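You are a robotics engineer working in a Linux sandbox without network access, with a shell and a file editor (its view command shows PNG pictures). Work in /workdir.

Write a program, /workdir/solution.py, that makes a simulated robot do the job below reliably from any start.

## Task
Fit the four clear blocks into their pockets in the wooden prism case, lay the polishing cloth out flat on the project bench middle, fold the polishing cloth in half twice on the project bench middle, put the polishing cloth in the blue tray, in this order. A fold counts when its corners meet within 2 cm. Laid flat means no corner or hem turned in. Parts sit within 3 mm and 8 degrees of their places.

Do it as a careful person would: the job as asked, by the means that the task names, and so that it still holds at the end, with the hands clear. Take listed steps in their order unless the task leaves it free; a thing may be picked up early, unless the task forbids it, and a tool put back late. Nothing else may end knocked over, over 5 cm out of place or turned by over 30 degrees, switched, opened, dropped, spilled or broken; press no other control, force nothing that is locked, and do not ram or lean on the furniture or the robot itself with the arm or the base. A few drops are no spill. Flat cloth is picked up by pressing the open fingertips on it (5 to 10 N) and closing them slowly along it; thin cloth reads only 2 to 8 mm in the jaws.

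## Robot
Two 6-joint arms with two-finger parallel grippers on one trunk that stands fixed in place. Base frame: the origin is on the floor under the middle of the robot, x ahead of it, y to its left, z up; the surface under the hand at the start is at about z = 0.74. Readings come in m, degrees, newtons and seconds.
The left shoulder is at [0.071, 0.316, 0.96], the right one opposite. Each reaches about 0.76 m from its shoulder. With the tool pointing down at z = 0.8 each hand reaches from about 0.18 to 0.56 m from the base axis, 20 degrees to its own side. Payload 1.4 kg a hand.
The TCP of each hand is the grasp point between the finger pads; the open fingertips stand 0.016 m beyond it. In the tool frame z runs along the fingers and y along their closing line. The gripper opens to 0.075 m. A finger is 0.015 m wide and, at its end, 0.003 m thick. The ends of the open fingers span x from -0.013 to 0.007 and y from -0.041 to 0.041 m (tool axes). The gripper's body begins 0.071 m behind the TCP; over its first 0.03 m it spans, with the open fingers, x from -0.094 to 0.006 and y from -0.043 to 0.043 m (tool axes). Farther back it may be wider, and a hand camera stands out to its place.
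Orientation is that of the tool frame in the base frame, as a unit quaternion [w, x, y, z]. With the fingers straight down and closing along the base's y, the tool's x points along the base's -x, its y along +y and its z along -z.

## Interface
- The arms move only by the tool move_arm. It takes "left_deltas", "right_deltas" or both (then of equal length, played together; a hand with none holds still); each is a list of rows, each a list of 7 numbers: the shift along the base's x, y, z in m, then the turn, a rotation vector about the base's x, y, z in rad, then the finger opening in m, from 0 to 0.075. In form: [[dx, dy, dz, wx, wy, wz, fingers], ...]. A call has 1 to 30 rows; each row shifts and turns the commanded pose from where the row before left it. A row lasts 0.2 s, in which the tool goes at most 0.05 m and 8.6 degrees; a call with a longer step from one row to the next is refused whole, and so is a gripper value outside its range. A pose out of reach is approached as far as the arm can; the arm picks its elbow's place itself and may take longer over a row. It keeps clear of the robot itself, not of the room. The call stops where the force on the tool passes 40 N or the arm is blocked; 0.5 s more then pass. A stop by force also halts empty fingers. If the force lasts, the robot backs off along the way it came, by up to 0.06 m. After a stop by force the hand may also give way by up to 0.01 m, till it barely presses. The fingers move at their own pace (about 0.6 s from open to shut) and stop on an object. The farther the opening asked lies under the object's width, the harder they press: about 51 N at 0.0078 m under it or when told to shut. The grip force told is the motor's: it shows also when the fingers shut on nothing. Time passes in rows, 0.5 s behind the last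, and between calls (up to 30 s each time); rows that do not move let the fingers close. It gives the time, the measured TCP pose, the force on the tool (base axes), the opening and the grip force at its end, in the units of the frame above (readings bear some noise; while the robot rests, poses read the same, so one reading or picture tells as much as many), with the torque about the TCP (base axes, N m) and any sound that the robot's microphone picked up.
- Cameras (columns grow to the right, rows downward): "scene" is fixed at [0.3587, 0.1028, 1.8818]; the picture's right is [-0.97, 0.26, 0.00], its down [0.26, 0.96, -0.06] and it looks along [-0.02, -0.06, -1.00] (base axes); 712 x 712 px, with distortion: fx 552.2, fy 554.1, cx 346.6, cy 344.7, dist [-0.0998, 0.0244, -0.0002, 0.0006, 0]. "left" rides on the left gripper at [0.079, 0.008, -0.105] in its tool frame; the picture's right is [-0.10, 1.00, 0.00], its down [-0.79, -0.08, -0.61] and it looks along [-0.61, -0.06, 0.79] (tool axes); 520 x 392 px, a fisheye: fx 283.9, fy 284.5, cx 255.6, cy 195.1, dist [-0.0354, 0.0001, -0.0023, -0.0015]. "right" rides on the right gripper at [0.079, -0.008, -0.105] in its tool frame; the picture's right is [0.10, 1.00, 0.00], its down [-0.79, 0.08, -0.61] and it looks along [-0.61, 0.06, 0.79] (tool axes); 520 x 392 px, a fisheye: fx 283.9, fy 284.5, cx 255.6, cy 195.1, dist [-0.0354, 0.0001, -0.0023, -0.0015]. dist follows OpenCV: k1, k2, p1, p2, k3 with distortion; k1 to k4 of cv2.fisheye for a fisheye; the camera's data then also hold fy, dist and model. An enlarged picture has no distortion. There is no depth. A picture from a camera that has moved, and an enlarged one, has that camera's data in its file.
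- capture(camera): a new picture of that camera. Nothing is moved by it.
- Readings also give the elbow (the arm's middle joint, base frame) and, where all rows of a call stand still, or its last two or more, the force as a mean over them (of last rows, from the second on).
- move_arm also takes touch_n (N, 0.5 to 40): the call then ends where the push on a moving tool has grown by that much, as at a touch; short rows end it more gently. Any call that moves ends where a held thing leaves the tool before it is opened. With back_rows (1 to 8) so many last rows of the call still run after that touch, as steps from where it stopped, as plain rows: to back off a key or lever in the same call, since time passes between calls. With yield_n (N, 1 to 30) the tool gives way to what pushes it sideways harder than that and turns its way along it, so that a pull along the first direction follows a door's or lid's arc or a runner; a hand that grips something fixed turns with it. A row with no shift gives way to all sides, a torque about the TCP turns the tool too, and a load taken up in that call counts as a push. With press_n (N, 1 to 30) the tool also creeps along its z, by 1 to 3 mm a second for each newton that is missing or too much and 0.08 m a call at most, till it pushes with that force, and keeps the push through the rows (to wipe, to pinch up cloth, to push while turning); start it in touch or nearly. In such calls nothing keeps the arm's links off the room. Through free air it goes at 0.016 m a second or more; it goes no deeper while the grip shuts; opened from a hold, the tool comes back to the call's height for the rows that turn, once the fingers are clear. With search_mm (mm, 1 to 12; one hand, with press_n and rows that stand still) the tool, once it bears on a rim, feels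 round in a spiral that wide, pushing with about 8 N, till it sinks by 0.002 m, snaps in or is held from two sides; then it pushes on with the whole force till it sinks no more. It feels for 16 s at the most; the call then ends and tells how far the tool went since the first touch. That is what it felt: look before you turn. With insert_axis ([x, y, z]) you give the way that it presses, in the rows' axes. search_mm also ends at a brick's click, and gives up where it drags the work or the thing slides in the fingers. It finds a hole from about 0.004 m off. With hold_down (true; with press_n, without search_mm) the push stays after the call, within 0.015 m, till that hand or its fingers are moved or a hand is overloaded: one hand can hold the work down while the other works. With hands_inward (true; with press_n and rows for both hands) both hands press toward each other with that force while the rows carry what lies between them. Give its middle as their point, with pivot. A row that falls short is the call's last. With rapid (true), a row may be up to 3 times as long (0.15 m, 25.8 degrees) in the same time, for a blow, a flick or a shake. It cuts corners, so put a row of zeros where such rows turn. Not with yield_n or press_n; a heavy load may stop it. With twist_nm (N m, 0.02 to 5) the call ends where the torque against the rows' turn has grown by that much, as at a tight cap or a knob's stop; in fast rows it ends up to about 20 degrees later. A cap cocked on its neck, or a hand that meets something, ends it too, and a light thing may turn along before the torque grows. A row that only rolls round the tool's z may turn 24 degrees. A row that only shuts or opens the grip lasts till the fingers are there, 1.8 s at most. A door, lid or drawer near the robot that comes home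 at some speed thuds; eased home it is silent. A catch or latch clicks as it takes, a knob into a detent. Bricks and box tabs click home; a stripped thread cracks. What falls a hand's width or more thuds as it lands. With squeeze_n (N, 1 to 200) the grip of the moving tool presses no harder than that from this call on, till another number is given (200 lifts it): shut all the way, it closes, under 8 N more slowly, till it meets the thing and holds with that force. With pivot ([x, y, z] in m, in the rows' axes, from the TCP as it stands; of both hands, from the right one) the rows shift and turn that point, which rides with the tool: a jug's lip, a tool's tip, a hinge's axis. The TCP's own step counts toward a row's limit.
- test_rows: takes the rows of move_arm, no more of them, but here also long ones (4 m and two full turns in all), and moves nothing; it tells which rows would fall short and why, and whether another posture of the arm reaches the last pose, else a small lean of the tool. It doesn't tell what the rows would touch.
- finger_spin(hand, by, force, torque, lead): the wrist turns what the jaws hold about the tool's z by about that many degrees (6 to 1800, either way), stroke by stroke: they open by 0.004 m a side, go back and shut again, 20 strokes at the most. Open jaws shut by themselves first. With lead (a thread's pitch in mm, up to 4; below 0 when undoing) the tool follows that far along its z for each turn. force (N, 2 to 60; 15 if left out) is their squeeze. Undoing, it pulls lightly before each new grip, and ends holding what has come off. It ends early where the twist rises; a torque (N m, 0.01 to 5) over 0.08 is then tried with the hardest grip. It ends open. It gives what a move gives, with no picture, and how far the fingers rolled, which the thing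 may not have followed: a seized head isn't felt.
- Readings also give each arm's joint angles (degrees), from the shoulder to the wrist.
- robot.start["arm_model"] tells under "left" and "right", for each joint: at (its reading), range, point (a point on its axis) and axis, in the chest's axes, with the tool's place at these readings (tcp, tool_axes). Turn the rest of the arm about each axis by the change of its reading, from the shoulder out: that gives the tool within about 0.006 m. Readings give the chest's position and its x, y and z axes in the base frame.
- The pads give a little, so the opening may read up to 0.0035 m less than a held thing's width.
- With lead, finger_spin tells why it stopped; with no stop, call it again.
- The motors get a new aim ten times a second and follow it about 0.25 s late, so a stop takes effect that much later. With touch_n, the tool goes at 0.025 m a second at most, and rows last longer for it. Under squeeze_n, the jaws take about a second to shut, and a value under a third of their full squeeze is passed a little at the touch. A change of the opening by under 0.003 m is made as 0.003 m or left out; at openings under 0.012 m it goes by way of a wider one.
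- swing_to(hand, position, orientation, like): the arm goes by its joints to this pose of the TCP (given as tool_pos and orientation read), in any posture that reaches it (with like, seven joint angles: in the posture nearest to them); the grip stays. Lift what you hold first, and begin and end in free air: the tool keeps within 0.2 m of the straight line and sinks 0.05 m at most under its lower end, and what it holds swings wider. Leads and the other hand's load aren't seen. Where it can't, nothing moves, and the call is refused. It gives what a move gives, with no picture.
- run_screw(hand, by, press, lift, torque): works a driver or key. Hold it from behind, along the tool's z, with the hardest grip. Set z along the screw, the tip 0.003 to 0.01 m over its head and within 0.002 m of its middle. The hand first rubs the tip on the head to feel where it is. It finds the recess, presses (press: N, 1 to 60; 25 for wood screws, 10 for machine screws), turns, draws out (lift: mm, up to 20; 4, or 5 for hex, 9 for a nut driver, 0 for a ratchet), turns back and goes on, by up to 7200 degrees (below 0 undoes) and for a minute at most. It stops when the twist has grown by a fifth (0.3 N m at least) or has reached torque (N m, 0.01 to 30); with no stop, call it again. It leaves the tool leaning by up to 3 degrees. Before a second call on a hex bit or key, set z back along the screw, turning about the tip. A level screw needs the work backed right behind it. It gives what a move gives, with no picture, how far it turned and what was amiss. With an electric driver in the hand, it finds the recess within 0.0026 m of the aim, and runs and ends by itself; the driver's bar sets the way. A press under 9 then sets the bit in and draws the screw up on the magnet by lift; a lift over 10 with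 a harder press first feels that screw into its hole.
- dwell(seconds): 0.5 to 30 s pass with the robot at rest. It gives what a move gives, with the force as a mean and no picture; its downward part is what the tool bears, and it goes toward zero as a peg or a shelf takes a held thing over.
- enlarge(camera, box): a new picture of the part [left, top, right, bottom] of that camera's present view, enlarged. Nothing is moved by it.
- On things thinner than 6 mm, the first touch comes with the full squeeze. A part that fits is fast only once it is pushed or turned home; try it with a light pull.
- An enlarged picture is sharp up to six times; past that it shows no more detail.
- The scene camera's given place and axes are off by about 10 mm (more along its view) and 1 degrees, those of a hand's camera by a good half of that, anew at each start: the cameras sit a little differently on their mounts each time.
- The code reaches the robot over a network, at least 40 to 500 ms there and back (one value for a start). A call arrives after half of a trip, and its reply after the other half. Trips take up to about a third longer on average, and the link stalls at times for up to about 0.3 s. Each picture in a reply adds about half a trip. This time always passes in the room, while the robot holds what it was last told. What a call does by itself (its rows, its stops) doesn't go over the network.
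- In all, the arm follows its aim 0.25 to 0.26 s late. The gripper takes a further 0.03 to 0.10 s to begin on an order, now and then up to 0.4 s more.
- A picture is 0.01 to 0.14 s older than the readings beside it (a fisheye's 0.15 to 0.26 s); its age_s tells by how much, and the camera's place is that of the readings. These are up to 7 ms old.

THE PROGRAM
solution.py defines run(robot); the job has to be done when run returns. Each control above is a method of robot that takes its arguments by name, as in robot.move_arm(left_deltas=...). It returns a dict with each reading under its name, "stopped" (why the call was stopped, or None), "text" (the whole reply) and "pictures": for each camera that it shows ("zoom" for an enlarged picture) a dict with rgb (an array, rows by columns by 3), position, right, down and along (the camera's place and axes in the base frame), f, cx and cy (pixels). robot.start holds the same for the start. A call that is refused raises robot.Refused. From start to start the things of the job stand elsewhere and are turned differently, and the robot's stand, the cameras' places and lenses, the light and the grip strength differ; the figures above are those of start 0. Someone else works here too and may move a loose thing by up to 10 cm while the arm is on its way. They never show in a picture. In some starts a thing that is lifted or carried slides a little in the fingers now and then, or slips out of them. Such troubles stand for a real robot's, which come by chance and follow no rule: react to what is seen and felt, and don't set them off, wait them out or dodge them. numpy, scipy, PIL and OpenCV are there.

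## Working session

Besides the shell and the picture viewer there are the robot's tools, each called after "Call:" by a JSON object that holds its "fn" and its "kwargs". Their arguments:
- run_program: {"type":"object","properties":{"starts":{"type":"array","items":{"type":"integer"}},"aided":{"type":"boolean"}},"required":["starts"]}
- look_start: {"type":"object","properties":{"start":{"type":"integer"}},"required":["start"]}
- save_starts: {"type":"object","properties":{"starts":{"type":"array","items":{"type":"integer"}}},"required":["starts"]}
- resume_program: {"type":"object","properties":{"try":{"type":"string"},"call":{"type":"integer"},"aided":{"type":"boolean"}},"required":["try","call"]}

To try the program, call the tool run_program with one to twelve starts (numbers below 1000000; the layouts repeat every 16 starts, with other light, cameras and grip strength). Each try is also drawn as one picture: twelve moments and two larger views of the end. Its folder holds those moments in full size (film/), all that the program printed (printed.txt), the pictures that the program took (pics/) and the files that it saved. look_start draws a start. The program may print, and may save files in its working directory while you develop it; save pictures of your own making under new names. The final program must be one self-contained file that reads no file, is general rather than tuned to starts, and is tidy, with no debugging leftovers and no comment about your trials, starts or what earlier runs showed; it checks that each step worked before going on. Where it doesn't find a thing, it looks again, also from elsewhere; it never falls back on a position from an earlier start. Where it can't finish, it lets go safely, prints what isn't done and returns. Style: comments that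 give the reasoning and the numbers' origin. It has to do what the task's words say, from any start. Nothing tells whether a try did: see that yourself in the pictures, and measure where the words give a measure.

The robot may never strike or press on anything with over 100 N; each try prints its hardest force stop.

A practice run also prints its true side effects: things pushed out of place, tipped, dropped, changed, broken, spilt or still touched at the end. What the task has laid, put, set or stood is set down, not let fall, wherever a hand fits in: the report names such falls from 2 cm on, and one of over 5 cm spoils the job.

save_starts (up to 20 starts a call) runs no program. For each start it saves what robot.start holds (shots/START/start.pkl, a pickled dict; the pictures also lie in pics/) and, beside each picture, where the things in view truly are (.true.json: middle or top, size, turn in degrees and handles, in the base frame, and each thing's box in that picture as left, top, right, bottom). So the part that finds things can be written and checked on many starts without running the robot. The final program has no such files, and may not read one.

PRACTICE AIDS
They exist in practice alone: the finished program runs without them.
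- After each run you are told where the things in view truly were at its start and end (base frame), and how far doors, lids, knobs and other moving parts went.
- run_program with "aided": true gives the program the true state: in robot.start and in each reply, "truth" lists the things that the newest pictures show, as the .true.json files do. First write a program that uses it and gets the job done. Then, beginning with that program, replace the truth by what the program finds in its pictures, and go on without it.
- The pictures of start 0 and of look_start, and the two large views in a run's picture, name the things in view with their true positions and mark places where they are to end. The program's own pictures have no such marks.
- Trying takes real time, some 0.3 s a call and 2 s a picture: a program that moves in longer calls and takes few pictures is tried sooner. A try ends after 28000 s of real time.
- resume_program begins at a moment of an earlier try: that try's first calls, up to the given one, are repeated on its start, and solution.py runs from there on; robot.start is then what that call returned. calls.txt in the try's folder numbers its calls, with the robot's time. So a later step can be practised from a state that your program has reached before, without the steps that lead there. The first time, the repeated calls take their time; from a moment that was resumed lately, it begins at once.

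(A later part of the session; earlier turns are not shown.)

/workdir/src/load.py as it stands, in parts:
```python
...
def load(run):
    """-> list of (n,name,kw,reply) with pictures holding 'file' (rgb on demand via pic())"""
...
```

```bash
cd /workdir; cat src/b_motion.py src/e_room.py src/h_setup.py
```

```text
# ---------------------------------------------------------------------------
# Moving the arms
# ---------------------------------------------------------------------------

class Trouble(Exception):
    """A step that cannot be finished."""


# Where the camera sits on the left tool, from the robot's description.
CAMERA_AXES = np.array([[-0.0975, 0.9952, 0.0], [-0.7869, -0.0771, -0.6122], [-0.6093, -0.0597, 0.7907]])
CAMERA_MOUNT = pose(Rotation.from_matrix(CAMERA_AXES.T).as_matrix(), (0.0793, 0.0077, -0.1046))
# Measured on this kind of arm, joint by joint: friction leaves the motor this far short of its
# command, and the gears' play leaves the link this far short of the motor.
STICKING = vec(0.22, 0.8, 0.48, 0.35, 0.34, 0.35) * DEG
GEAR_PLAY = vec(0.145, 0.055, 0.0, 0.0, 0.07, 0.03) * DEG
LAG = STICKING + GEAR_PLAY
STIFFNESS = vec(80, 80, 80, 10, 10, 10)     # N m for each rad that a joint is held off its command


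class Hand:
    """One arm. `at` is where its tool truly is, `aim` where it was last sent. Each joint's command
    runs ahead of the aim by `lead`, in the way that the joint moves, to make up for its lag."""

    def __init__(self, side, reply):
        self.side = side
        self.sign = 1 if side == "left" else -1
        self.shoulder = JOINT_POINTS[0] * vec(1, self.sign, 1)
        self.mount = CAMERA_MOUNT if side == "left" else MIRROR @ CAMERA_MOUNT @ np.diag([-1.0, 1, 1, 1])
        self.drawn_mount = self.mount
        self.lens = View(reply["pictures"][side])
        self.base = np.eye(4)       # how the arm as a whole is out of place, and each joint's zero
        self.offsets = np.zeros(6)
        self.gear_side = np.zeros(6)
        self.lead = np.zeros(6)
        self.motors = None
        self.grip = OPEN
        self.read(reply)
        self.command = self.aim = self.reading

    def read(self, reply):
        w, x, y, z = reply[self.side + "_orientation"]
        self.reading = pose(Rotation.from_quat([x, y, z, w]).as_matrix(), reply[self.side + "_tool_pos"])
        self.opening = reply[self.side + "_opening"]
        self.force = np.array(reply.get(self.side + "_mean force", reply[self.side + "_force"]), float)
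        motors = joints_for(self.side, self.reading)
        if self.motors is not None:
            self.gear_side = np.clip(self.gear_side + (motors - self.motors) / (0.13 * DEG), -1, 1)
        self.motors = motors

    @property
    def links(self):
        """The joint angles, but for the offsets that calibration finds."""
        return self.motors - GEAR_PLAY * self.gear_side

    @property
    def at(self):
        return self.pose_at(self.links)

    def pose_at(self, q):
        return self.base @ forward(self.side, q + self.offsets)

    def joints(self, T):
        return joints_for(self.side, inverse(self.base) @ T) - self.offsets

    def own_view(self, picture):
        """A picture just taken by this hand's camera, with the fingers and their rail masked."""
        view = View(picture)
        view.T, view.links = self.at @ self.mount, self.links
        view.blind = np.zeros(view.rgb.shape[:2], np.uint8)
        rail = np.array([[x, y, -0.056] for x in (0.006, -0.03) for y in np.linspace(-0.065, 0.065, 7)])
        for part in fingers_at(self.opening) + [np.r_[rail, rail - 0.05 * EZ]]:
            padded = (part[:, None] + 0.0012 * np.r_[np.eye(3), -np.eye(3)]).reshape(-1, 3)
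            pixels = np.clip(view.project(apply(self.at, padded)), -2e4, 2e4)
            cv2.fillConvexPoly(view.blind, cv2.convexHull(np.round(pixels).astype(np.int32)), 1)
        view.blind[ndimage.binary_dilation(view.rgb.max(2) == 0, iterations=3)] = 1      # the lens's black corners
        return view

    def reaches(self, *poses, margin=2 * DEG):
        return all(spare(q) >= margin and self_clearance(q) > 0 for q in map(self.joints, poses))

    def bulk(self, T):
        """The hand and forearm at T, as the middles and radii of balls that cover them."""
        frames = link_frames(self.joints(T))
        elbow, wrist, palm = (apply(frames[i], JOINT_POINTS[i + 1]) * vec(1, self.sign, 1) for i in (1, 2, 3))
        return (np.r_[apply(T, HAND_OUTLINE), np.linspace(elbow, wrist, 6), [palm]],
                np.r_[np.full(len(HAND_OUTLINE), 0.008), np.full(7, 0.05)])

    def pressing(self, T, newtons):
        """The aim at which fingertips that rest on the bench at T press straight down, without sliding."""
        q = self.joints(T)
        heights = vec(*(apply(self.pose_at(q + 1e-4 * e), TIP * EZ)[2] for e in np.eye(6)))
        return self.pose_at(q - newtons * (heights - apply(T, TIP * EZ)[2]) / 1e-4 / STIFFNESS)

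    def next_command(self, T):
        """Takes T as the new aim. A joint's lead changes sides within about 0.15 degrees of travel."""
        q = self.joints(T)
        travel = q - self.joints(self.aim)
        limit = np.maximum(LAG, np.abs(self.lead) - np.abs(travel) / 4)
        self.lead = np.clip(self.lead + travel * LAG / (0.075 * DEG), -limit, limit)
        self.aim = T
        return forward(self.side, np.clip(q + self.lead, JOINT_LOW, JOINT_HIGH))

    def trim_lead(self):
        """Sets the leads so that the joints that are still off their aim move onto it."""
        error = self.joints(self.aim) - self.links
        way = np.sign(error)
        wanted = way * np.maximum(0.85 * LAG, way * (self.lead + 0.85 * error))
        self.lead = np.where(np.abs(error) > vec(0.025, 0.03, 0.04, 0.07, 0.07, 0.12) * DEG, wanted, self.lead)


def space_between(first, second):
    return (cdist(first[0], second[0]) - first[1][:, None] - second[1]).min()


def between(A, B, share):
    return nudged(A, gap(A, B) * share)


def rows_needed(A, B, speed):
    """Rows last 0.2 s and may hold 0.05 m and 8.6 degrees; some of that is left for the lead."""
    step = gap(A, B)
    return max(1, math.ceil(max(np.linalg.norm(step[:3]) / min(0.2 * speed, 0.04),
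                                np.linalg.norm(step[3:]) / (7 * DEG)) - 1e-6))


def line(A, B, speed=0.2, rows=None):
    rows = rows or rows_needed(A, B, speed)
    return [between(A, B, (i + 1) / rows) for i in range(rows)]


def sweep(hand, A, B, speed=0.2):
    """A way from A to B that turns the wrist as the joints allow. The TCP swings round the shoulder;
    where that leaves the reach it follows the joints' own arc, but never goes lower."""
    qa, qb = hand.joints(A), hand.joints(B)
    shoulder = hand.shoulder * vec(1, 1, 0)
    a, b = (vec(np.linalg.norm(p[:2]), heading(p), p[2]) for p in (A[:3, 3] - shoulder, B[:3, 3] - shoulder))
    rows = rows_needed(A, B, speed)
    while True:
        shares = np.arange(1, rows + 1)[:, None] / rows
        arc = [hand.pose_at(q) for q in qa + (qb - qa) * shares]
        way = [pose(T[:3, :3], shoulder + along(azimuth) * radius + EZ * z)
               for T, (radius, azimuth, z) in zip(arc, a + (b - a) * shares)]
        if min(spare(hand.joints(T)) for T in way) < min(DEG, spare(qa), spare(qb)) - 1e-6:
            way = [raised(T, max(0, S[2, 3] - T[2, 3])) for T, S in zip(arc, way)]
        if all(rows_needed(P, Q, speed) == 1 for P, Q in zip([A] + way, way)) or rows > 150:
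            return way
        rows += 1 + rows // 8


def eased(start, way):
    """The way with its last row drawn out over three, so that the arm does not swing past."""
    before = way[-2] if len(way) > 1 else start
    return way[:-1] + [between(before, way[-1], share) for share in (0.62, 0.9, 1.0)]


class Rig:
    """The robot, moved and seen in true base coordinates as far as they are known."""

    def __init__(self, robot):
        self.robot = robot
        self.left, self.right = Hand("left", robot.start), Hand("right", robot.start)
        self.hands = (self.left, self.right)
        self.scene = View(robot.start["pictures"]["scene"])

    def note(self, reply):
        for hand in self.hands:
            hand.read(reply)
        return reply

    def play(self, ways, grips=None, **options):
        """Moves hands through lists of true poses, one a row. `grips` gives a hand one opening,
        or one for each row. Returns why the move was stopped, or None."""
        count = max(len(way) for way in ways.values())
        grips = {hand: np.clip(np.broadcast_to((grips or {}).get(hand, hand.grip), count), 0, OPEN) for hand in ways}
        done = 0
        while done < count:
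            deltas, passed = {hand.side + "_deltas": [] for hand in ways}, {hand: [] for hand in ways}
            for i in range(done, done + math.ceil((count - done) / math.ceil((count - done) / 30))):
                for hand, way in ways.items():
                    step = gap(hand.command, hand.next_command(way[min(i, len(way) - 1)]))
                    step /= max(1, np.linalg.norm(step[:3]) / 0.0495, np.linalg.norm(step[3:]) / (8.5 * DEG))
                    hand.command, hand.grip = nudged(hand.command, step), float(grips[hand][i])
                    deltas[hand.side + "_deltas"].append([float(v) for v in step] + [hand.grip])
                    passed[hand].append((hand.command, hand.aim, hand.lead, hand.grip))
                done = i + 1
            reply = self.note(self.robot.move_arm(**deltas, **options))
            short = re.search(r"(left|right) hand out of reach.*?row (\d+)", reply["text"])
            if reply["stopped"] or short:
                for hand in ways:
                    if short:       # the row that fell short was the call's last
                        hand.command, hand.aim, hand.lead, hand.grip = passed[hand][int(short[2]) - 1]
                    if not short or short[1] == hand.side:
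                        hand.command, hand.aim, hand.lead = hand.reading, hand.at, np.zeros(6)
                return reply["stopped"] or "out of reach"
        return None

    def move(self, hand, *poses, speed=0.2, grip=None, **options):
        """Straight moves through the poses."""
        way = []
        for T in poses:
            way += line(way[-1] if way else hand.aim, T, speed)
        return self.play({hand: eased(hand.aim, way)}, None if grip is None else {hand: grip}, **options)

    def home_in(self, hand, *poses, speed=0.06):
        """Moves through poses that lie along one way. While the joints keep their directions they keep
        their errors too, so what is missed at each pose is allowed for at the next. Gives that miss."""
        miss = np.zeros(3)
        for T in poses:
            if self.move(hand, shifted(T, -miss), speed=speed):
                break
            miss = np.clip(gap(hand.aim, hand.at)[:3], -0.004, 0.004)
        return miss

    def settle(self, *hands, within=0.001, tries=3):
        """Works off what friction has left of the last move."""
        for _ in range(tries):
            errors = {hand: gap(hand.at, hand.aim) for hand in hands}
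            off = [hand for hand, e in errors.items()
                   if np.linalg.norm(e[:3]) > within or np.linalg.norm(e[3:]) > within * 12]
            if not off:
                return
            for hand in off:
                hand.trim_lead()
            self.play({hand: [hand.aim] * 2 for hand in off})

    def set_grip(self, hand, opening, rows=1, **options):
        return self.play({hand: [hand.aim] * rows}, {hand: np.linspace(hand.grip, opening, rows + 1)[1:]}, **options)

    def allows(self, hand, way):
        """Asks the robot whether the hand can go through this way from where it is."""
        stride = max(3, math.ceil(len(way) / 28))
        marks = [hand.command] + [forward(hand.side, hand.joints(T)) for T in way[::-1][::stride][::-1]]
        rows = [[float(v) for v in gap(A, B)] + [hand.grip] for A, B in zip(marks, marks[1:])]
        try:
            return "fall short" not in self.robot.test_rows(**{hand.side + "_deltas": rows})["text"]
        except self.robot.Refused:
            return False

    def reset_command(self, hand):
        """Pressing leaves the command somewhere unknown; swing_to, in free air, sets it outright."""
        x, y, z, w = Rotation.from_matrix(hand.reading[:3, :3]).as_quat()
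        hand.command, hand.aim, hand.lead = hand.reading, hand.at, np.zeros(6)
        self.note(self.robot.swing_to(hand=hand.side, position=hand.command[:3, 3].tolist(),
                                      orientation=[float(v) for v in (w, x, y, z)]))

    def look(self, hand=None, points=None):
        """A new picture by a hand's camera, or by the scene camera; enlarged round any points given."""
        camera, lens = (hand.side, hand.lens) if hand else ("scene", self.scene)
        if points is None:
            picture = self.robot.capture(camera=camera)["pictures"][camera]
        else:
            pixels = lens.pixels_of(apply(inverse(hand.at @ hand.mount if hand else lens.T), points))
            low, high = pixels.min(0), pixels.max(0)
            half = np.clip((high - low).max() / 2, lens.size[0] / 14, lens.size[1] / 2 - 1)
            middle = np.clip((low + high) / 2, half, lens.size - 1 - half)
            box = [int(round(v)) for v in np.r_[middle - half, middle + half]]
            picture = self.robot.enlarge(camera=camera, box=box)["pictures"]["zoom"]
        if hand:
            return hand.own_view(picture)
        view = View(picture)
        view.T = self.scene.T
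        return view


# ---------------------------------------------------------------------------
# Keeping clear of the room
# ---------------------------------------------------------------------------

class Room:
    """The bench, the wall at its left end, and what stands on the bench, as prisms by name."""

    def __init__(self, front, left):
        self.front, self.left = front, left
        self.things = {}

    def clearance(self, points, ignore=(), bench=True):
        """How far the nearest of the points stays from all that (3 cm counts as far)."""
        shelf = np.maximum(self.front + 0.48 - points[:, 0], BENCH_Z + 0.51 - points[:, 2]).min()
        least = min(0.03, shelf, self.left - 0.01 - points[:, 1].max(), points[:, 2].min() - BENCH_Z if bench else 1)
        low, high = points.min(0) - 0.03, points.max(0) + 0.03
        for name, (prism, T) in self.things.items():
            if name not in ignore and np.all(np.abs(T[:2, 3] - (low + high)[:2] / 2) < (high - low)[:2] / 2 + prism.radius):
                least = min(least, prism.distance(apply(inverse(T), points)).min())
        return least

    def within(self, name, point):
        """How far a point lies inside a thing's outline, seen from above (below 0: outside)."""
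        if name not in self.things:
            return -1.0
        prism, T = self.things[name]
        return -outside_by(prism.outline, apply(inverse(T), point))

    def body_clearance(self, hand, T):
        """The same for the hand's body and camera, and for the wrist, which is 9 cm thick."""
        frames = link_frames(hand.joints(T))
        wrist = np.array([apply(frames[2], JOINT_POINTS[3]), apply(frames[3], JOINT_POINTS[4])]) * vec(1, hand.sign, 1)
        return self.clearance(np.r_[apply(T, HAND_BODY), wrist + 0.045 * EY, wrist - 0.045 * EZ])

    def in_free_air(self, T):
        """Whether the whole hand is a hand's width over the bench, and off the wall."""
        points = apply(T, np.concatenate([HAND_BODY] + fingers_at(OPEN)))
        return points[:, 2].min() > BENCH_Z + 0.095 and points[:, 1].max() < self.left - 0.04


def resting_pose(hand, inward=False):
    """Close to the trunk, where the arm hides nothing in the bench's middle and is out of the other's
    way. Turned inward, the left arm uncovers the board too."""
    side = -hand.sign if inward else hand.sign
    return pose(tool_axes(side * (75 if side < 0 else 55) * DEG), (0.13, hand.shoulder[1] + side * 0.21, 0.98))


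def free_way(room, hand, A, B):
    """A way through free air from A to B: direct if that is clear, else by way of a high pose
    in front of the shoulder."""
    for stops in ([B], [pose(tool_axes(-20 * DEG), hand.shoulder + vec(0.28, -0.08, 0)), B]):
        way = []
        for T in stops:
            way += sweep(hand, way[-1] if way else A, T)
        lowest = min(apply(T, HAND_BODY)[:, 2].min() for T in (A, B))
        farthest = max(apply(T, HAND_BODY)[:, 1].max() for T in (A, B))
        points = np.concatenate([apply(T, HAND_BODY) for T in way])
        if (points[:, 2].min() > min(lowest - 0.01, BENCH_Z + 0.095)
                and points[:, 1].max() < max(farthest + 0.003, room.left - 0.04)):
            break
    return eased(A, way)


def viewpoints_round(room, hand, target, distances):
    """Tool poses in free air from which the hand's camera sees the target."""
    poses = []
    for facing in heading(target - hand.shoulder) + np.arange(-100, 101, 25) * DEG:
        for lean in vec(-35, -15, 5, 25) * DEG:
            for roll in vec(-15, 0, 15) * DEG:
                for distance in distances:
                    T = viewpoint(hand, target, distance, tool_axes(facing, lean) @ turn(EX * roll))
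                    if room.in_free_air(T) and hand.reaches(T, margin=5 * DEG):
                        poses.append(T)
    return poses


# ---------------------------------------------------------------------------
# Getting to know the place
# ---------------------------------------------------------------------------

CASE = CaseShape()
CLOTH_RED = 0.21      # the cloth's redness is 0.43 over the bench's, the sheen on its folds' 0.25, the board's 0.13
THING_NAMES = {CASE: "case", TRAY: "tray", BOARD: "board"}


def blobs_in(mask, least, step):
    """The mask's separate parts of at least this area (m2), the largest first."""
    labels, count = ndimage.label(mask)
    areas = np.bincount(labels.ravel())[1:] * step ** 2
    return [labels == i + 1 for i in np.argsort(-areas) if areas[i] >= least]


def hull_of(points):
    """The anticlockwise convex outline of level points, without its finest corners."""
    hull = cv2.convexHull(np.asarray(points[:, :2], np.float32))
    return cv2.approxPolyDP(hull, 0.002, True)[:, 0].astype(float)


class Place:
    """The robot at its bench: travel through free air, and what the scene camera tells."""

    def __init__(self, rig):
        self.rig = rig
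        front, left = find_bench_corner(rig.scene)
        self.room = Room(front, left - 0.04)        # before calibration the wall may be 4 cm nearer

    def travel(self, hand, T, grip=None):
        """Takes a hand to T through free air; says whether it got there."""
        way = free_way(self.room, hand, hand.aim, T)
        return self.rig.play({hand: way}, None if grip is None else {hand: grip}) is None

    def park(self, board_in_view=False):
        """Takes both hands to their resting poses, the right one first if the left is to turn inward."""
        goals = {hand: resting_pose(hand, board_in_view and hand is self.rig.left) for hand in self.rig.hands[::-1]}
        for attempt in range(3):
            ways = {hand: free_way(self.room, hand, hand.aim, T) for hand, T in goals.items()
                    if np.linalg.norm(gap(hand.aim, T)[:3]) > 0.03}
            if attempt or board_in_view:
                for hand, way in ways.items():
                    self.rig.play({hand: way})
            elif ways:
                self.rig.play(ways)

    def bench_map(self, view, z=BENCH_Z + 0.02):
        """The bench within the arms' reach, as a map, with its log colours less the bare bench's."""
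        room = self.room
        plan = Plan(view, (room.front - 0.04, room.left - 1.2), (room.front + 0.66, room.left), 0.002, z)
        logs = np.log(cv2.GaussianBlur(plan.rgb, (0, 0), 1) + 8)
        plan.bare = np.median(logs[plan.seen & (plan.xy[..., 0] > room.front + 0.03)], 0)
        plan.logs = logs - plan.bare
        return plan

    def find(self, shape, view=None):
        """The case, tray or board by the scene camera: its pose and an enlarged view, or None."""
        view, room = view or self.rig.look(), self.room
        yaws = np.arange(0, {CASE: 360, TRAY: 90, BOARD: 180}[shape], 6) * DEG
        roughs = search_for(view, shape, (room.front - 0.08, room.left - 1.25), (room.front + 0.66, room.left + 0.04), yaws)
        T = max((fit_shape(shape, rough, [view], (0.01, 0.006, 0.004), LEVEL) for rough in roughs[:3]), key=lambda fit: fit[1])[0]
        zoom = self.rig.look(None, ball(T[:3, 3], shape.radius + 0.025))
        T, share = sight(zoom, shape, T, 0.02)
        log('find', THING_NAMES[shape], T[:3, 3], yaw_of(T) / DEG, share)
        return (T, zoom) if share > 0.4 else None

    def enter(self, shape, T):
        """Notes where the case, tray or board stands."""
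        T = level_pose(*T[:2, 3], BENCH_Z, yaw_of(T))
        self.room.things[THING_NAMES[shape]] = (CASE.box if shape is CASE else shape, T)
        return T

    def pose_of(self, shape):
        return self.room.things[THING_NAMES[shape]][1]

    def study(self, shape, visits):
        """Sightings of a thing for the calibration; `visits` lists (hand, how many views, from how far).
        They are taken again if the thing was moved meanwhile."""
        found = self.find(shape) or self.find(shape)
        for _ in range(3):
            if not found:
                break
            T, view = found
            sightings = [(None, view, shape, inverse(view.T) @ T)]
            T = self.enter(shape, T)
            for hand, count, distances in visits:
                poses = viewpoints_round(self.room, hand, T[:3, 3], distances)
                for outlook in spread_out(hand, poses, count) if poses else []:
                    self.travel(hand, outlook)
                    view = self.rig.look(hand)
                    seen, share = sight(view, shape, T, 0.06)
                    if share > 0.6:
                        sightings.append((hand, view, shape, inverse(view.T) @ seen))
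                self.park()
            found = self.find(shape)
            if found and np.linalg.norm((found[0] - T)[:2, 3]) < 0.003:
                return sightings
        raise Trouble(f"the {THING_NAMES[shape]} can't be made out")

    def get_ready(self):
        rig, sightings = self.rig, []
        self.park()
        for shape, visits in ((TRAY, [(rig.right, 6, (0.3, 0.38)), (rig.left, 3, (0.32, 0.42))]),
                              (CASE, [(rig.left, 7, (0.24, 0.3))])):
            sightings += self.study(shape, visits)
            things = {shape: self.pose_of(shape) for _, _, shape, _ in sightings}
            errors = calibrate(rig, things, sightings)
            log('calibrated', len(sightings), (errors * 1e3).round(1))
            for thing, T in things.items():
                self.enter(thing, T)
            self.room.front, self.room.left = find_bench_corner(rig.look())

    def survey(self):
        """With the arms out of the way, notes all that stands on the bench. Gives the bench's map."""
        self.park(board_in_view=True)
        view, things = self.rig.look(), self.room.things
        for shape, name in THING_NAMES.items():
            if name in things and fit_shape(shape, things[name][1], [view], (0.003,), LEVEL * 1e-4)[1] > 0.55:
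                continue        # it is where it was
            found = self.find(shape, view)
            if found:
                self.enter(shape, found[0])
        plan = self.bench_map(view)
        red, green, blue = plan.logs.transpose(2, 0, 1)
        plan.taken = plan.covered(apply(self.pose_of(TRAY), at_height(widened(TRAY.outline, 0.006), 0)))
        case = plan.covered(apply(self.pose_of(CASE), at_height(widened(CASE.box.outline, 0.006), 0)))
        # The cloth is far redder than the bench, and the shirt beside the wall far bluer.
        for name, mask, height in (("cloth", red - green > CLOTH_RED, 0.075), ("shirt", blue - red > 0.55, 0.09)):
            things.pop(name, None)
            for blob in blobs_in(ndimage.binary_opening(mask & ~plan.taken & ~case, iterations=2), 0.002, plan.step)[:1]:
                outline = hull_of(plan.xy[blob])
                things[name] = Prism(outline - outline.mean(0), 0, height), level_pose(*outline.mean(0), BENCH_Z, 0)
                plan.taken |= ndimage.binary_dilation(plan.covered(outline), iterations=5)
        return plan
```

```bash
cd /workdir; cat src/dev.py src/e32.py src/e33.py; cat src/cm.py; cat src/z12.py src/z10.py
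```

```text
# ---- development only
import pickle as _pk, time as _tm
class Rec:
    """wraps the robot; logs all replies"""
    def __init__(s, robot):
        s.r=robot; s.start=robot.start; s.Refused=robot.Refused; s.n=0; s.f=open('log.pkl','wb'); s.truth={}
        s.keep('start',{},robot.start); s.t0=_tm.time()
    def keep(s,name,kw,r):
        for t in r.get('truth',[]): s.truth[t['name']]=t
        d={k:v for k,v in r.items() if k!='pictures'}
        d['pictures']={c:{a:b for a,b in p.items() if a!='rgb'} for c,p in r.get('pictures',{}).items()}
        _pk.dump((s.n,name,kw,d),s.f); s.f.flush()
    def note(s,_n,**kw):
        _pk.dump((s.n,'note:'+_n,kw,{}),s.f); s.f.flush()
    def __getattr__(s,name):
        f=getattr(s.r,name)
        def g(**kw):
            r=f(**kw); s.n+=1; s.last=r; s.keep(name,kw,r); return r
        return g
np.set_printoptions(precision=4,suppress=True,linewidth=170)
_LOG=[None]
def log(*a):
    if _LOG[0] is None: _LOG[0]=open('log.txt','w')
    print(*a,file=_LOG[0]); _LOG[0].flush()
S6=vec(1e3,1e3,1e3,57.3,57.3,57.3)
def szoom(rig,c,half):
    u=rig.scene.project(vec(*c)); k=half*rig.scene.f[0]/np.linalg.norm(rig.scene.T[:3,3]-vec(*c))
    return rig.robot.enlarge(camera='scene',box=[int(v) for v in np.clip(np.r_[u-k,u+k],0,711)])
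def quick(robot):
    """Rig and Place with a stored calibration (or a new one); also after a resume. -> robot,rig,place,start number"""
    resumed='scene' not in robot.start.get('pictures',{}) or robot.start.get('t',0)>0
    class Shim:
        def __getattr__(s,n): return getattr(robot,n)
    shim=Shim()
    if resumed:
        st=dict(robot.dwell(seconds=0.5)); st['pictures']={c:robot.capture(camera=c)['pictures'][c] for c in ('scene','left','right')}; shim.start=st
    rb=Rec(shim); rig=Rig(rb)
    if resumed:
        for h in rig.hands:
            h.grip=0.0 if h.opening<0.008 else h.opening
            rig.reset_command(h)
    place=Place(rig); key=tuple(np.round(rb.start['pictures']['scene']['position'],3).tolist())
    if key in CALS:
        s,hands,scene,corner=CALS[key]
        for h,c in zip(rig.hands,hands):
            q=h.joints(h.aim); h.base,h.offsets,h.mount=[np.array(a) for a in c]; h.aim=h.pose_at(q)
        rig.scene.T=np.array(scene)
        place.room.front,place.room.left=corner or find_bench_corner(rig.look())
    else:
        s=None; place.get_ready()
    rb.note('cal',hands=[(h.base,h.offsets,h.mount) for h in rig.hands],scene=rig.scene.T,front=place.room.front,left=place.room.left)
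    return rb,rig,place,s
def truth_log(rig,tag,lie=None):
    t=rig.robot.truth.get('polishing cloth')
    extra=''
    if lie is not None:
        q,flaw=lie.quadrangle(); extra=f'share {lie.share:.2f} quad {(side_lengths(q)*1e3).round()} flaw {flaw*1e3:.0f}'
    if t:
        C=np.array(t['own_corners']); D=cdist(C,C)*1e3
        extra+=f" open {t['lies_open']} top {t['top_z']} mid {C.mean(0)[:2].round(3)} d01,23,12,03,02,13 {np.array([D[0,1],D[2,3],D[1,2],D[0,3],D[0,2],D[1,3]]).round()}"
        if tag in('hang','fold1','turned','fold2','tray','shoved'): extra+=f' C {((C-C.mean(0))*1e3).round().astype(int).tolist()}'
    log(rig.robot.n,'==',tag,extra,[h.opening for h in rig.hands] if tag=='hang' else '')
def fold_log(rig,tag,poses):
    rig.look(rig.right); C=np.array(rig.robot.truth['polishing cloth']['own_corners']); D=cdist(C,C)*1e3
    P=[fingertip(T) for T in poses.values()]; a=heading(P[1]-P[0]); R=np.array([along(a-math.pi/2),along(a),EZ]); o=(P[0]+P[1])/2*vec(1,1,0)+EZ*BENCH_Z
    log('   ',rig.robot.n,tag,[h.opening for h in poses],((C-o)@R.T*1e3).round().astype(int).tolist(),np.array([D[0,1],D[2,3],D[1,2],D[0,3],D[0,2],D[1,3]]).round())
def run(robot):
    robot,rig,place,s=quick(robot); job=ClothJob(place)
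    try:
        job.make_room()
        job.put_away(job.fold_twice(job.lay_out()))
    except Exception:
        import traceback; log(traceback.format_exc())
    log('end',robot.n,_tm.time()-robot.t0)
class Exp(ClothJob):
    def corner_log(self,tag,hand,k,outward,ref=None):
        if hand is not None: self.rig.look(hand)
        C=np.array(self.rig.robot.truth['polishing cloth']['own_corners'])[k]-self.off
        ref=fingertip(hand.at) if ref is None else ref; d=C-ref
        log('     ',self.rig.robot.n,tag,'corner',k,(vec(d@outward,d@np.cross(EZ,outward),d[2])*1e3).round(),'' if hand is None else hand.opening)
    def stance_for(self,tip,outward,marks,roll_axis=False):
        """marks: (out,z,tilt share)"""
        self.facing_play=10*DEG; best=(1e9,)
        for hand in self.rig.hands:
            for sense in (1,-1):
                for df in (0,-15,15):
                    facing=heading(outward)+(sense<0)*math.pi+df*DEG
                    for tilt in (35,22,10):
                        for lean in np.arange(-20,46,8)*DEG:
                            goals=[Goal(tip+outward*o+EZ*z,facing,0.0,lean+sense*tilt*DEG*t) for o,z,t in marks]
                            c=self.strain(hand,goals[0],goals[0][1::2])
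                            if c>50 or c>best[0]: continue
                            c+=sum(self.strain(hand,g,g[1::2]) for g in goals[1:])/2+(35-tilt)/8+(lean/(40*DEG))**2+abs(df)/10
                            if c<best[0]: best=(c,hand,goals,tilt)
        return best
    def lift(self,lie,corner,foot,outward,k,v):
        g=np.linalg.norm(corner-foot); back=min(g,0.02)
        inset,marks={0:(0.015,[(-.01,.05,1),(-.04,.022,1),(-.075,.010,1),(-.05,.03,1),(back,.02,1),(back,.006,0)]),
                     1:(0.045,[(-.03,.11,0),(-.05,.075,0),(-.12,.012,0),(-.09,.04,1),(back,.025,1),(back,.006,0)]),
                     2:(0.022,[(-.06,.07,.7),(-.10,.035,.7),(-.16,.018,.7),(-.12,.06,1),(back,.025,1),(back,.006,0)]),
                     3:(0.028,[(-.02,.07,0),(-.02,.07,1),(-.015,.06,1),(0,.04,1),(back,.025,1),(back,.006,0)])}[v]
        tip=foot-outward*inset
        best=self.stance_for(tip,outward,[(0,0,0)]+marks)
        if best[0]>45: log('  no stance',best[0]); return
        c,hand,goals,tilt=best
        log('  lift v',v,hand.side,round(c,1),'tilt',tilt,'facing',round(goals[0].facing/DEG),'lean',round(goals[0].lean/DEG))
        poses=self.poses_for({hand:goals[0]})[1]; self.rig.robot.note('pair',G=list(poses.values()))
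        self.hover(poses)
        if self.pinch(poses):
            self.lead({hand:goals[1]}); self.corner_log('top',hand,k,outward)
            if v==1:
                T=hand.aim; rows=[[0,0,dz,0,0,0,0.0] for dz in (.07,-.07,.07,-.07,.07,-.07)]
                self.rig.note(self.rig.robot.move_arm(**{hand.side+'_deltas':rows},rapid=True))
                if self.rig.robot.last['stopped']: log('   shake',self.rig.robot.last['stopped']); hand.command,hand.aim,hand.lead=hand.reading,hand.at,np.zeros(6)
                self.corner_log('shaken',hand,k,outward)
            self.lead({hand:goals[2]},{hand:goals[3]},speed=0.08); self.corner_log('swept',hand,k,outward)
            self.lead({hand:goals[4]},{hand:goals[5]}); self.corner_log('back',hand,k,outward)
            self.lead({hand:goals[6]})
        self.undo_pinch({hand:np.zeros(3)})
    def iron(self,lie,corner,foot,outward,pin):
        g=np.linalg.norm(corner-foot); tip=foot-outward*np.clip(g+0.008,0.03,0.04); self.facing_play=8*DEG
        opts=[]
        for hand in self.rig.hands:
            for turned in (1,-1):
                st=[{hand:Goal(tip+outward*o,heading(outward)+turned*math.pi/2)} for o in (0,0.035+g)]
                opts.append((sum(self.poses_for(s)[0] for s in st),hand,st[0][hand]))
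        c,hand,goal=min(opts,key=lambda o:o[0])
        log('  iron',hand.side,round(c,1),'pin',pin)
        if c>45: return
        goals={hand:goal}; other=self.right if hand is self.left else self.left
        if pin:
            spot=at_height([lie.middle],BENCH_Z)[0]-outward*0.04; goals[other]=Goal(spot,heading(spot-other.shoulder))
            if self.poses_for(goals)[0]>40: del goals[other]; log('   no pin')
        poses=self.poses_for(goals)[1]; self.rig.robot.note('pair',G=[poses[hand]])
        self.hover(poses,0.014)
        self.lead({h:goal_of(raised(T,0.035)) for h,T in poses.items()},{h:goal_of(raised(T,0.016)) for h,T in poses.items()})
        T=poses[hand]; across=T[:3,1]*np.sign(T[:3,1]@outward)*vec(1,1,0)
        n=int(g/0.012)+1; jaws=np.r_[[0.014]*5,np.linspace(0.014,OPEN,8)[1:],[OPEN]*(n+5)]
        steps=[shifted(T,across*(o-0.014)/2) for o in jaws[4:12]]; steps+=[shifted(steps[-1],outward*g*(i+1)/n) for i in range(n)]
        ways={hand:line(hand.aim,T,rows=2)+line(T,hand.pressing(T,7),rows=3)+[hand.pressing(s,7) for s in steps[1:]]+[hand.pressing(steps[-1],7)]+line(steps[-1],raised(steps[-1],0.04),rows=4)}
        grips={hand:jaws}
        if other in poses:
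            P=poses[other]; ways[other]=line(other.aim,P,rows=2)+line(P,other.pressing(P,7),rows=3)+[other.pressing(P,7)]*(8+n)+line(P,raised(P,0.04),rows=4); grips[other]=np.r_[0.03,0.045,[0.06]*(len(jaws)-2)]
        if self.rig.play(ways,grips): log('  STOP iron',self.rig.robot.last['stopped'])
    def go(self,s):
        for i in range(5):
            self.tag=f'r{i}'; lie=self.look()
            if lie.share>0.85: break
            self.rehang(lie)
        tries=[0]*4; count=s
        for rnd in range(7):
            Q=lie.full_square(); C=np.array(self.rig.robot.truth['polishing cloth']['own_corners']); gaps=cdist(Q,lie.rim).min(1)
            ks=linear_sum_assignment(cdist(Q,C[:,:2]))[1]
            if rnd==0:
                good=[i for i in range(4) if gaps[i]<0.008]; self.off=at_height([np.mean([C[ks[i],:2]-Q[i] for i in good],0)],0)[0] if good else np.zeros(3); log('off',self.off)
            did=False
            for i in range(4):
                corner=at_height(Q[i:i+1],BENCH_Z)[0]; foot=at_height([lie.rim_from(Q[i])[0]],BENCH_Z)[0]; k=ks[i]
                outward=unit(corner-foot+0.012*at_height([unit(Q[i]-Q.mean(0))],0)[0])
                if gaps[i]<0.012 and not tries[k]: continue
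                self.corner_log(f'gap {gaps[i]*1e3:.0f} at {Q[i].round(2)} try {tries[k]}',None,k,outward,foot)
                if gaps[i]<0.012: continue
                if tries[k]%2==0: self.iron(lie,corner,foot,outward,s%2)
                else: self.lift(lie,corner,foot,outward,k,count%4); count+=1
                tries[k]+=1; did=True; self.place.park()
            if not did: break
            self.tag=f'm{rnd}'; lie=self.look()
def run(robot):
    global LANE
    LANE=SIDE+0.08
    robot,rig,place,s=quick(robot); job=Exp(place)
    try:
        job.make_room(); job.near-=0.015
        job.go(s)
    except Exception:
        import traceback; log(traceback.format_exc())
    log('end',robot.n,_tm.time()-robot.t0)
# cloth montage: python3 cm.py run starts... -> rows of the 'lie' views as maps (x up, y left) with true corners
from rp import *
def lie_image(v,low,high,C=None,G=None,size=0.56,step=0.0012):
    c=(low+high)/2; plan=Plan(v,c-size/2,c+size/2,step,BENCH_Z+0.002); im=np.ascontiguousarray((plan.rgb*plan.seen[...,None]).astype(np.uint8).transpose(1,0,2)[::-1,::-1])
    def px(p): u=(np.asarray(p[:2])-plan.low)/step; return (int(im.shape[1]-1-u[1]),int(im.shape[0]-1-u[0]))
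    for i,p in enumerate(C if C is not None else []): cv2.circle(im,px(p),7,(0,255,0),1); cv2.putText(im,str(i),(px(p)[0]+8,px(p)[1]),0,.45,(0,120,0))
    for T in G or []:
        p=apply(T,vec(.003,0,TIP)); cv2.line(im,px(p+T[:3,1]*.015),px(p-T[:3,1]*.015),(0,0,255),2)
    return im
def lies_of(run):
    L,cal,rig,V,tr=replay_cal(run); out=[]
    for n,name,kw,r in L:
        if name=='note:lie': v=V[n]; out.append([v,kw['low'],kw['high'],np.array(v.truth['polishing cloth']['own_corners']) if 'polishing cloth' in v.truth else None,[],kw['tag']+f' #{n}'])
        if name=='note:pair' and out: out[-1][4]=out[-1][4]+list(kw['G'])
    return out
if __name__=='__main__':
    run=sys.argv[1]; ims=[]; labels=[]; rows=[]
    skip=int(os.environ.get('SKIP',0)); size=int(os.environ.get('SIZE',380))
    for s in sys.argv[2:]: rows.append([(lie_image(*o[:5]),f's{s} {o[5]}') for o in lies_of(f'/workdir/runs/{run}_start{s}')][skip:])
    cols=min(int(os.environ.get('COLS',5)),max(map(len,rows)))
    for r in rows:
        r=r+[(np.zeros((9,9,3),np.uint8),'')]*(-len(r)%cols if not os.environ.get('PACK') else 0); ims+=[a for a,b in r]; labels+=[b for a,b in r]
    tile(ims,cols,size,'/workdir/v/a.png',labels)
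from cm import *
ims=[];labels=[]
for s in (0,2,5,6,13,9):
    L=lies_of(f'/workdir/runs/043_start{s}')
    for j in (0,1):
        o=L[j]; ims.append(lie_image(*o[:5],size=0.34 if j==0 else 0.48,step=0.0007)); labels.append(f's{s} z{((o[3][:,2]-0.74)*1e3).round()}')
        if j==0: print(((o[3]-o[3].mean(0)*vec(1,1,0)-EZ*.74)*1e3).round().tolist())
tile(ims,4,490,'/workdir/v/a.png',labels)
from cm import *
ims=[];labels=[]
def crop(o,c,size=0.16):
    return lie_image(o[0],np.array(c)-.01,np.array(c)+.01,o[3],o[4],size=size,step=0.0005)
for s,i,k in [(0,2,3),(10,3,3),(10,5,3),(12,2,3),(13,2,2),(6,3,2),(2,4,3),(2,4,0),(1,8,1),(4,2,3),(2,8,3),(2,8,2)]:
    L=lies_of(f'/workdir/runs/043_start{s}'); c=L[i][3][k][:2]
    for j in (i,i+1):
        ims.append(crop(L[j],c)); labels.append(f's{s} {L[j][5]} z{(L[j][3][k][2]-0.74)*1000:.0f}')
tile(ims,6,320,'/workdir/v/a.png',labels)
```

```bash
cd /workdir; ls shots | head -30 | tr '\n' ' '; python3 - <<'E'
import json,glob
f=sorted(glob.glob('/workdir/shots/0/pics/*scene.true.json'))
print(f)
d=json.load(open(f[0]))
for t in (d if isinstance(d,list) else d.get('things',d)): print({k:v for k,v in t.items() if k not in('box',)} if isinstance(t,dict) else t)
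E
cat src/z14.py; cat src/rp.py | head -60; cd src; python3 z12.py
```

```text
0 1 10 11 12 13 14 15 2 3 4 5 6 7 8 9 ['/workdir/shots/0/pics/000_scene.true.json']
{'name': 'wooden prism case', 'centre': [0.608, 0.378, 0.75], 'size': [0.176, 0.146, 0.021], 'yaw': 172.0, 'tilt': 0, 'foot_top_z': [0.74, 0.761]}
{'name': 'triangular prism', 'centre': [0.346, 0.395, 0.765], 'size': [0.052, 0.045, 0.026], 'yaw': -70.0, 'tilt': 0, 'foot_top_z': [0.752, 0.778]}
{'name': 'half-round block', 'centre': [0.266, 0.523, 0.754], 'size': [0.056, 0.028, 0.026], 'yaw': -86.0, 'tilt': 90, 'foot_top_z': [0.74, 0.768]}
{'name': 'oblong block', 'centre': [0.436, 0.367, 0.765], 'size': [0.056, 0.028, 0.026], 'yaw': -126.0, 'tilt': 0, 'foot_top_z': [0.752, 0.778]}
{'name': 'round block', 'centre': [0.458, 0.475, 0.759], 'size': [0.038, 0.038, 0.026], 'yaw': -96.0, 'tilt': 24, 'foot_top_z': [0.739, 0.78]}
{'name': 'polishing cloth', 'centre': [0.446, 0.063, 0.764], 'corners': [[0.478, -0.09, 0.741], [0.492, 0.179, 0.745], [0.423, 0.174, 0.756], [0.435, -0.082, 0.741]], 'top_z': 0.815, 'own_corners': [[0.435, 0.18, 0.741], [0.477, 0.101, 0.741], [0.435, -0.082, 0.741], [0.411, 0.116, 0.776]], 'lies_open': 0.17}
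{'name': 'cloth tray', 'top': [0.451, -0.242, 0.744], 'size': [0.254, 0.254], 'yaw': -96.0}
{'name': 'prism board', 'centre': [0.369, 0.438, 0.746], 'size': [0.18, 0.145, 0.012], 'yaw': -90.0, 'tilt': 0, 'foot_top_z': [0.74, 0.752]}
{'name': 'blue tray', 'centre': [0.451, -0.242, 0.752], 'size': [0.26, 0.26, 0.025], 'yaw': -96.0, 'tilt': 0, 'foot_top_z': [0.74, 0.765]}
from rp import *
ims=[];labels=[]
for s in (9,6):
    L,cal,rig,V,tr=replay_cal(f'/workdir/runs/043_start{s}')
    vs=[v for v in V.values() if v.hand is None and v.rgb.shape[0]==712 and abs(v.f[0]-rig.scene.f[0])<5]
    vs=vs[-11:]
    for v in vs[::2]:
        p=Plan(v,(0.1,-0.45),(1.0,0.45),0.003,BENCH_Z+0.05); ims.append(np.ascontiguousarray(p.rgb.astype(np.uint8).transpose(1,0,2)[::-1,::-1])); labels.append(f's{s} {v.n}')
tile(ims,6,330,'/workdir/v/a.png',labels)
import sys,json,time,glob; sys.path.insert(0,'/workdir/src'); from load import *
for f in sorted(glob.glob('/workdir/src/[a-z]_*.py'))+['/workdir/src/dev.py']: exec(compile(open(f).read(),f,'exec'))
class Fake: pass
def replay(run,setup=None):
    L=load(run); rb=Fake(); st=dict(L[0][3]); st['pictures']={c:pic(p) for c,p in st['pictures'].items()}; rb.start=st
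    rig=Rig(rb); out=[]; truth={t['name']:t for t in st.get('truth',[])}; what=None
    if setup: setup(rig)
    for n,name,kw,r in L[1:]:
        if name=='note:target': what=kw['what']
        if 'left_tool_pos' in r: rig.note(r)
        truth.update({t['name']:t for t in r.get('truth',[])})
        if name in('capture','enlarge'):
            p=pic(list(r['pictures'].values())[0]); h={'left':rig.left,'right':rig.right}.get(kw['camera'])
            v=h.own_view(p) if h else View(p)
            if not h: v.T=rig.scene.T
            v.what=what; what=None; v.n=n; v.hand=h; v.truth=dict(truth); v.file=p['file']; out.append(v)
    return rig,out,truth
def tpose(t): return level_pose(*t['centre'][:2],BENCH_Z,t['yaw']*DEG)
NAMES={'triangle':'triangular prism','half-round':'half-round block','oblong':'oblong block','round':'round block'}
def replay6(s):
    C=pickle.load(open('/workdir/v/cal6.pkl','rb'))[s]
    def setup(rig):
        for h,c in zip(rig.hands,C[0]): h.base,h.offsets,h.mount=c
        rig.scene.T=C[1]
    return replay(f'/workdir/runs/006_start{s}',setup)+(C,)
def replay_cal(run):
    L=load(run); cal=[kw for n,name,kw,r in L if name=='note:cal'][0]
    def setup(rig):
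        for h,c in zip(rig.hands,cal['hands']): h.base,h.offsets,h.mount=c
        rig.scene.T=cal['scene']
    rig,V,tr=replay(run,setup); return L,cal,rig,{v.n:v for v in V},tr
def draw(v,shape,T,k=1):
    im=cv2.resize(v.rgb,None,fx=k,fy=k,interpolation=cv2.INTER_CUBIC)
    p,_,_=shape.edges(apply(inverse(T),v.T[:3,3]))
    for u in v.project(apply(T,p)): cv2.circle(im,tuple(np.round((u+.5)*k-.5).astype(int)),1,(255,0,0),-1)
    return im
def tile(ims,cols,size,out='v/a.png',labels=None):
    ims=[np.ascontiguousarray(cv2.resize(im,(size,size),interpolation=cv2.INTER_AREA)) for im in ims]
    for im,l in zip(ims,labels or []): cv2.putText(im,str(l),(4,14),0,.5,(255,255,0))
    ims+=[ims[0]*0]*(-len(ims)%cols)
    Image.fromarray(np.vstack([np.hstack(ims[i:i+cols]) for i in range(0,len(ims),cols)])).save(out)
[[-5.0, 101.0, 1.0], [37.0, 22.0, 1.0], [-5.0, -161.0, 1.0], [-29.0, 37.0, 36.0]]
[[-5.0, 101.0, 1.0], [37.0, 22.0, 1.0], [-5.0, -161.0, 1.0], [-29.0, 37.0, 36.0]]
[[-4.0, 126.0, 1.0], [35.0, 46.0, 3.0], [-12.0, -189.0, 21.0], [-18.0, 16.0, 25.0]]
[[-5.0, 101.0, 1.0], [37.0, 22.0, 1.0], [-5.0, -161.0, 1.0], [-28.0, 37.0, 36.0]]
[[-3.0, 100.0, 1.0], [39.0, 21.0, 1.0], [-7.0, -157.0, 1.0], [-28.0, 36.0, 33.0]]
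[[-4.0, 101.0, 1.0], [38.0, 22.0, 1.0], [-4.0, -161.0, 1.0], [-28.0, 37.0, 36.0]]
```

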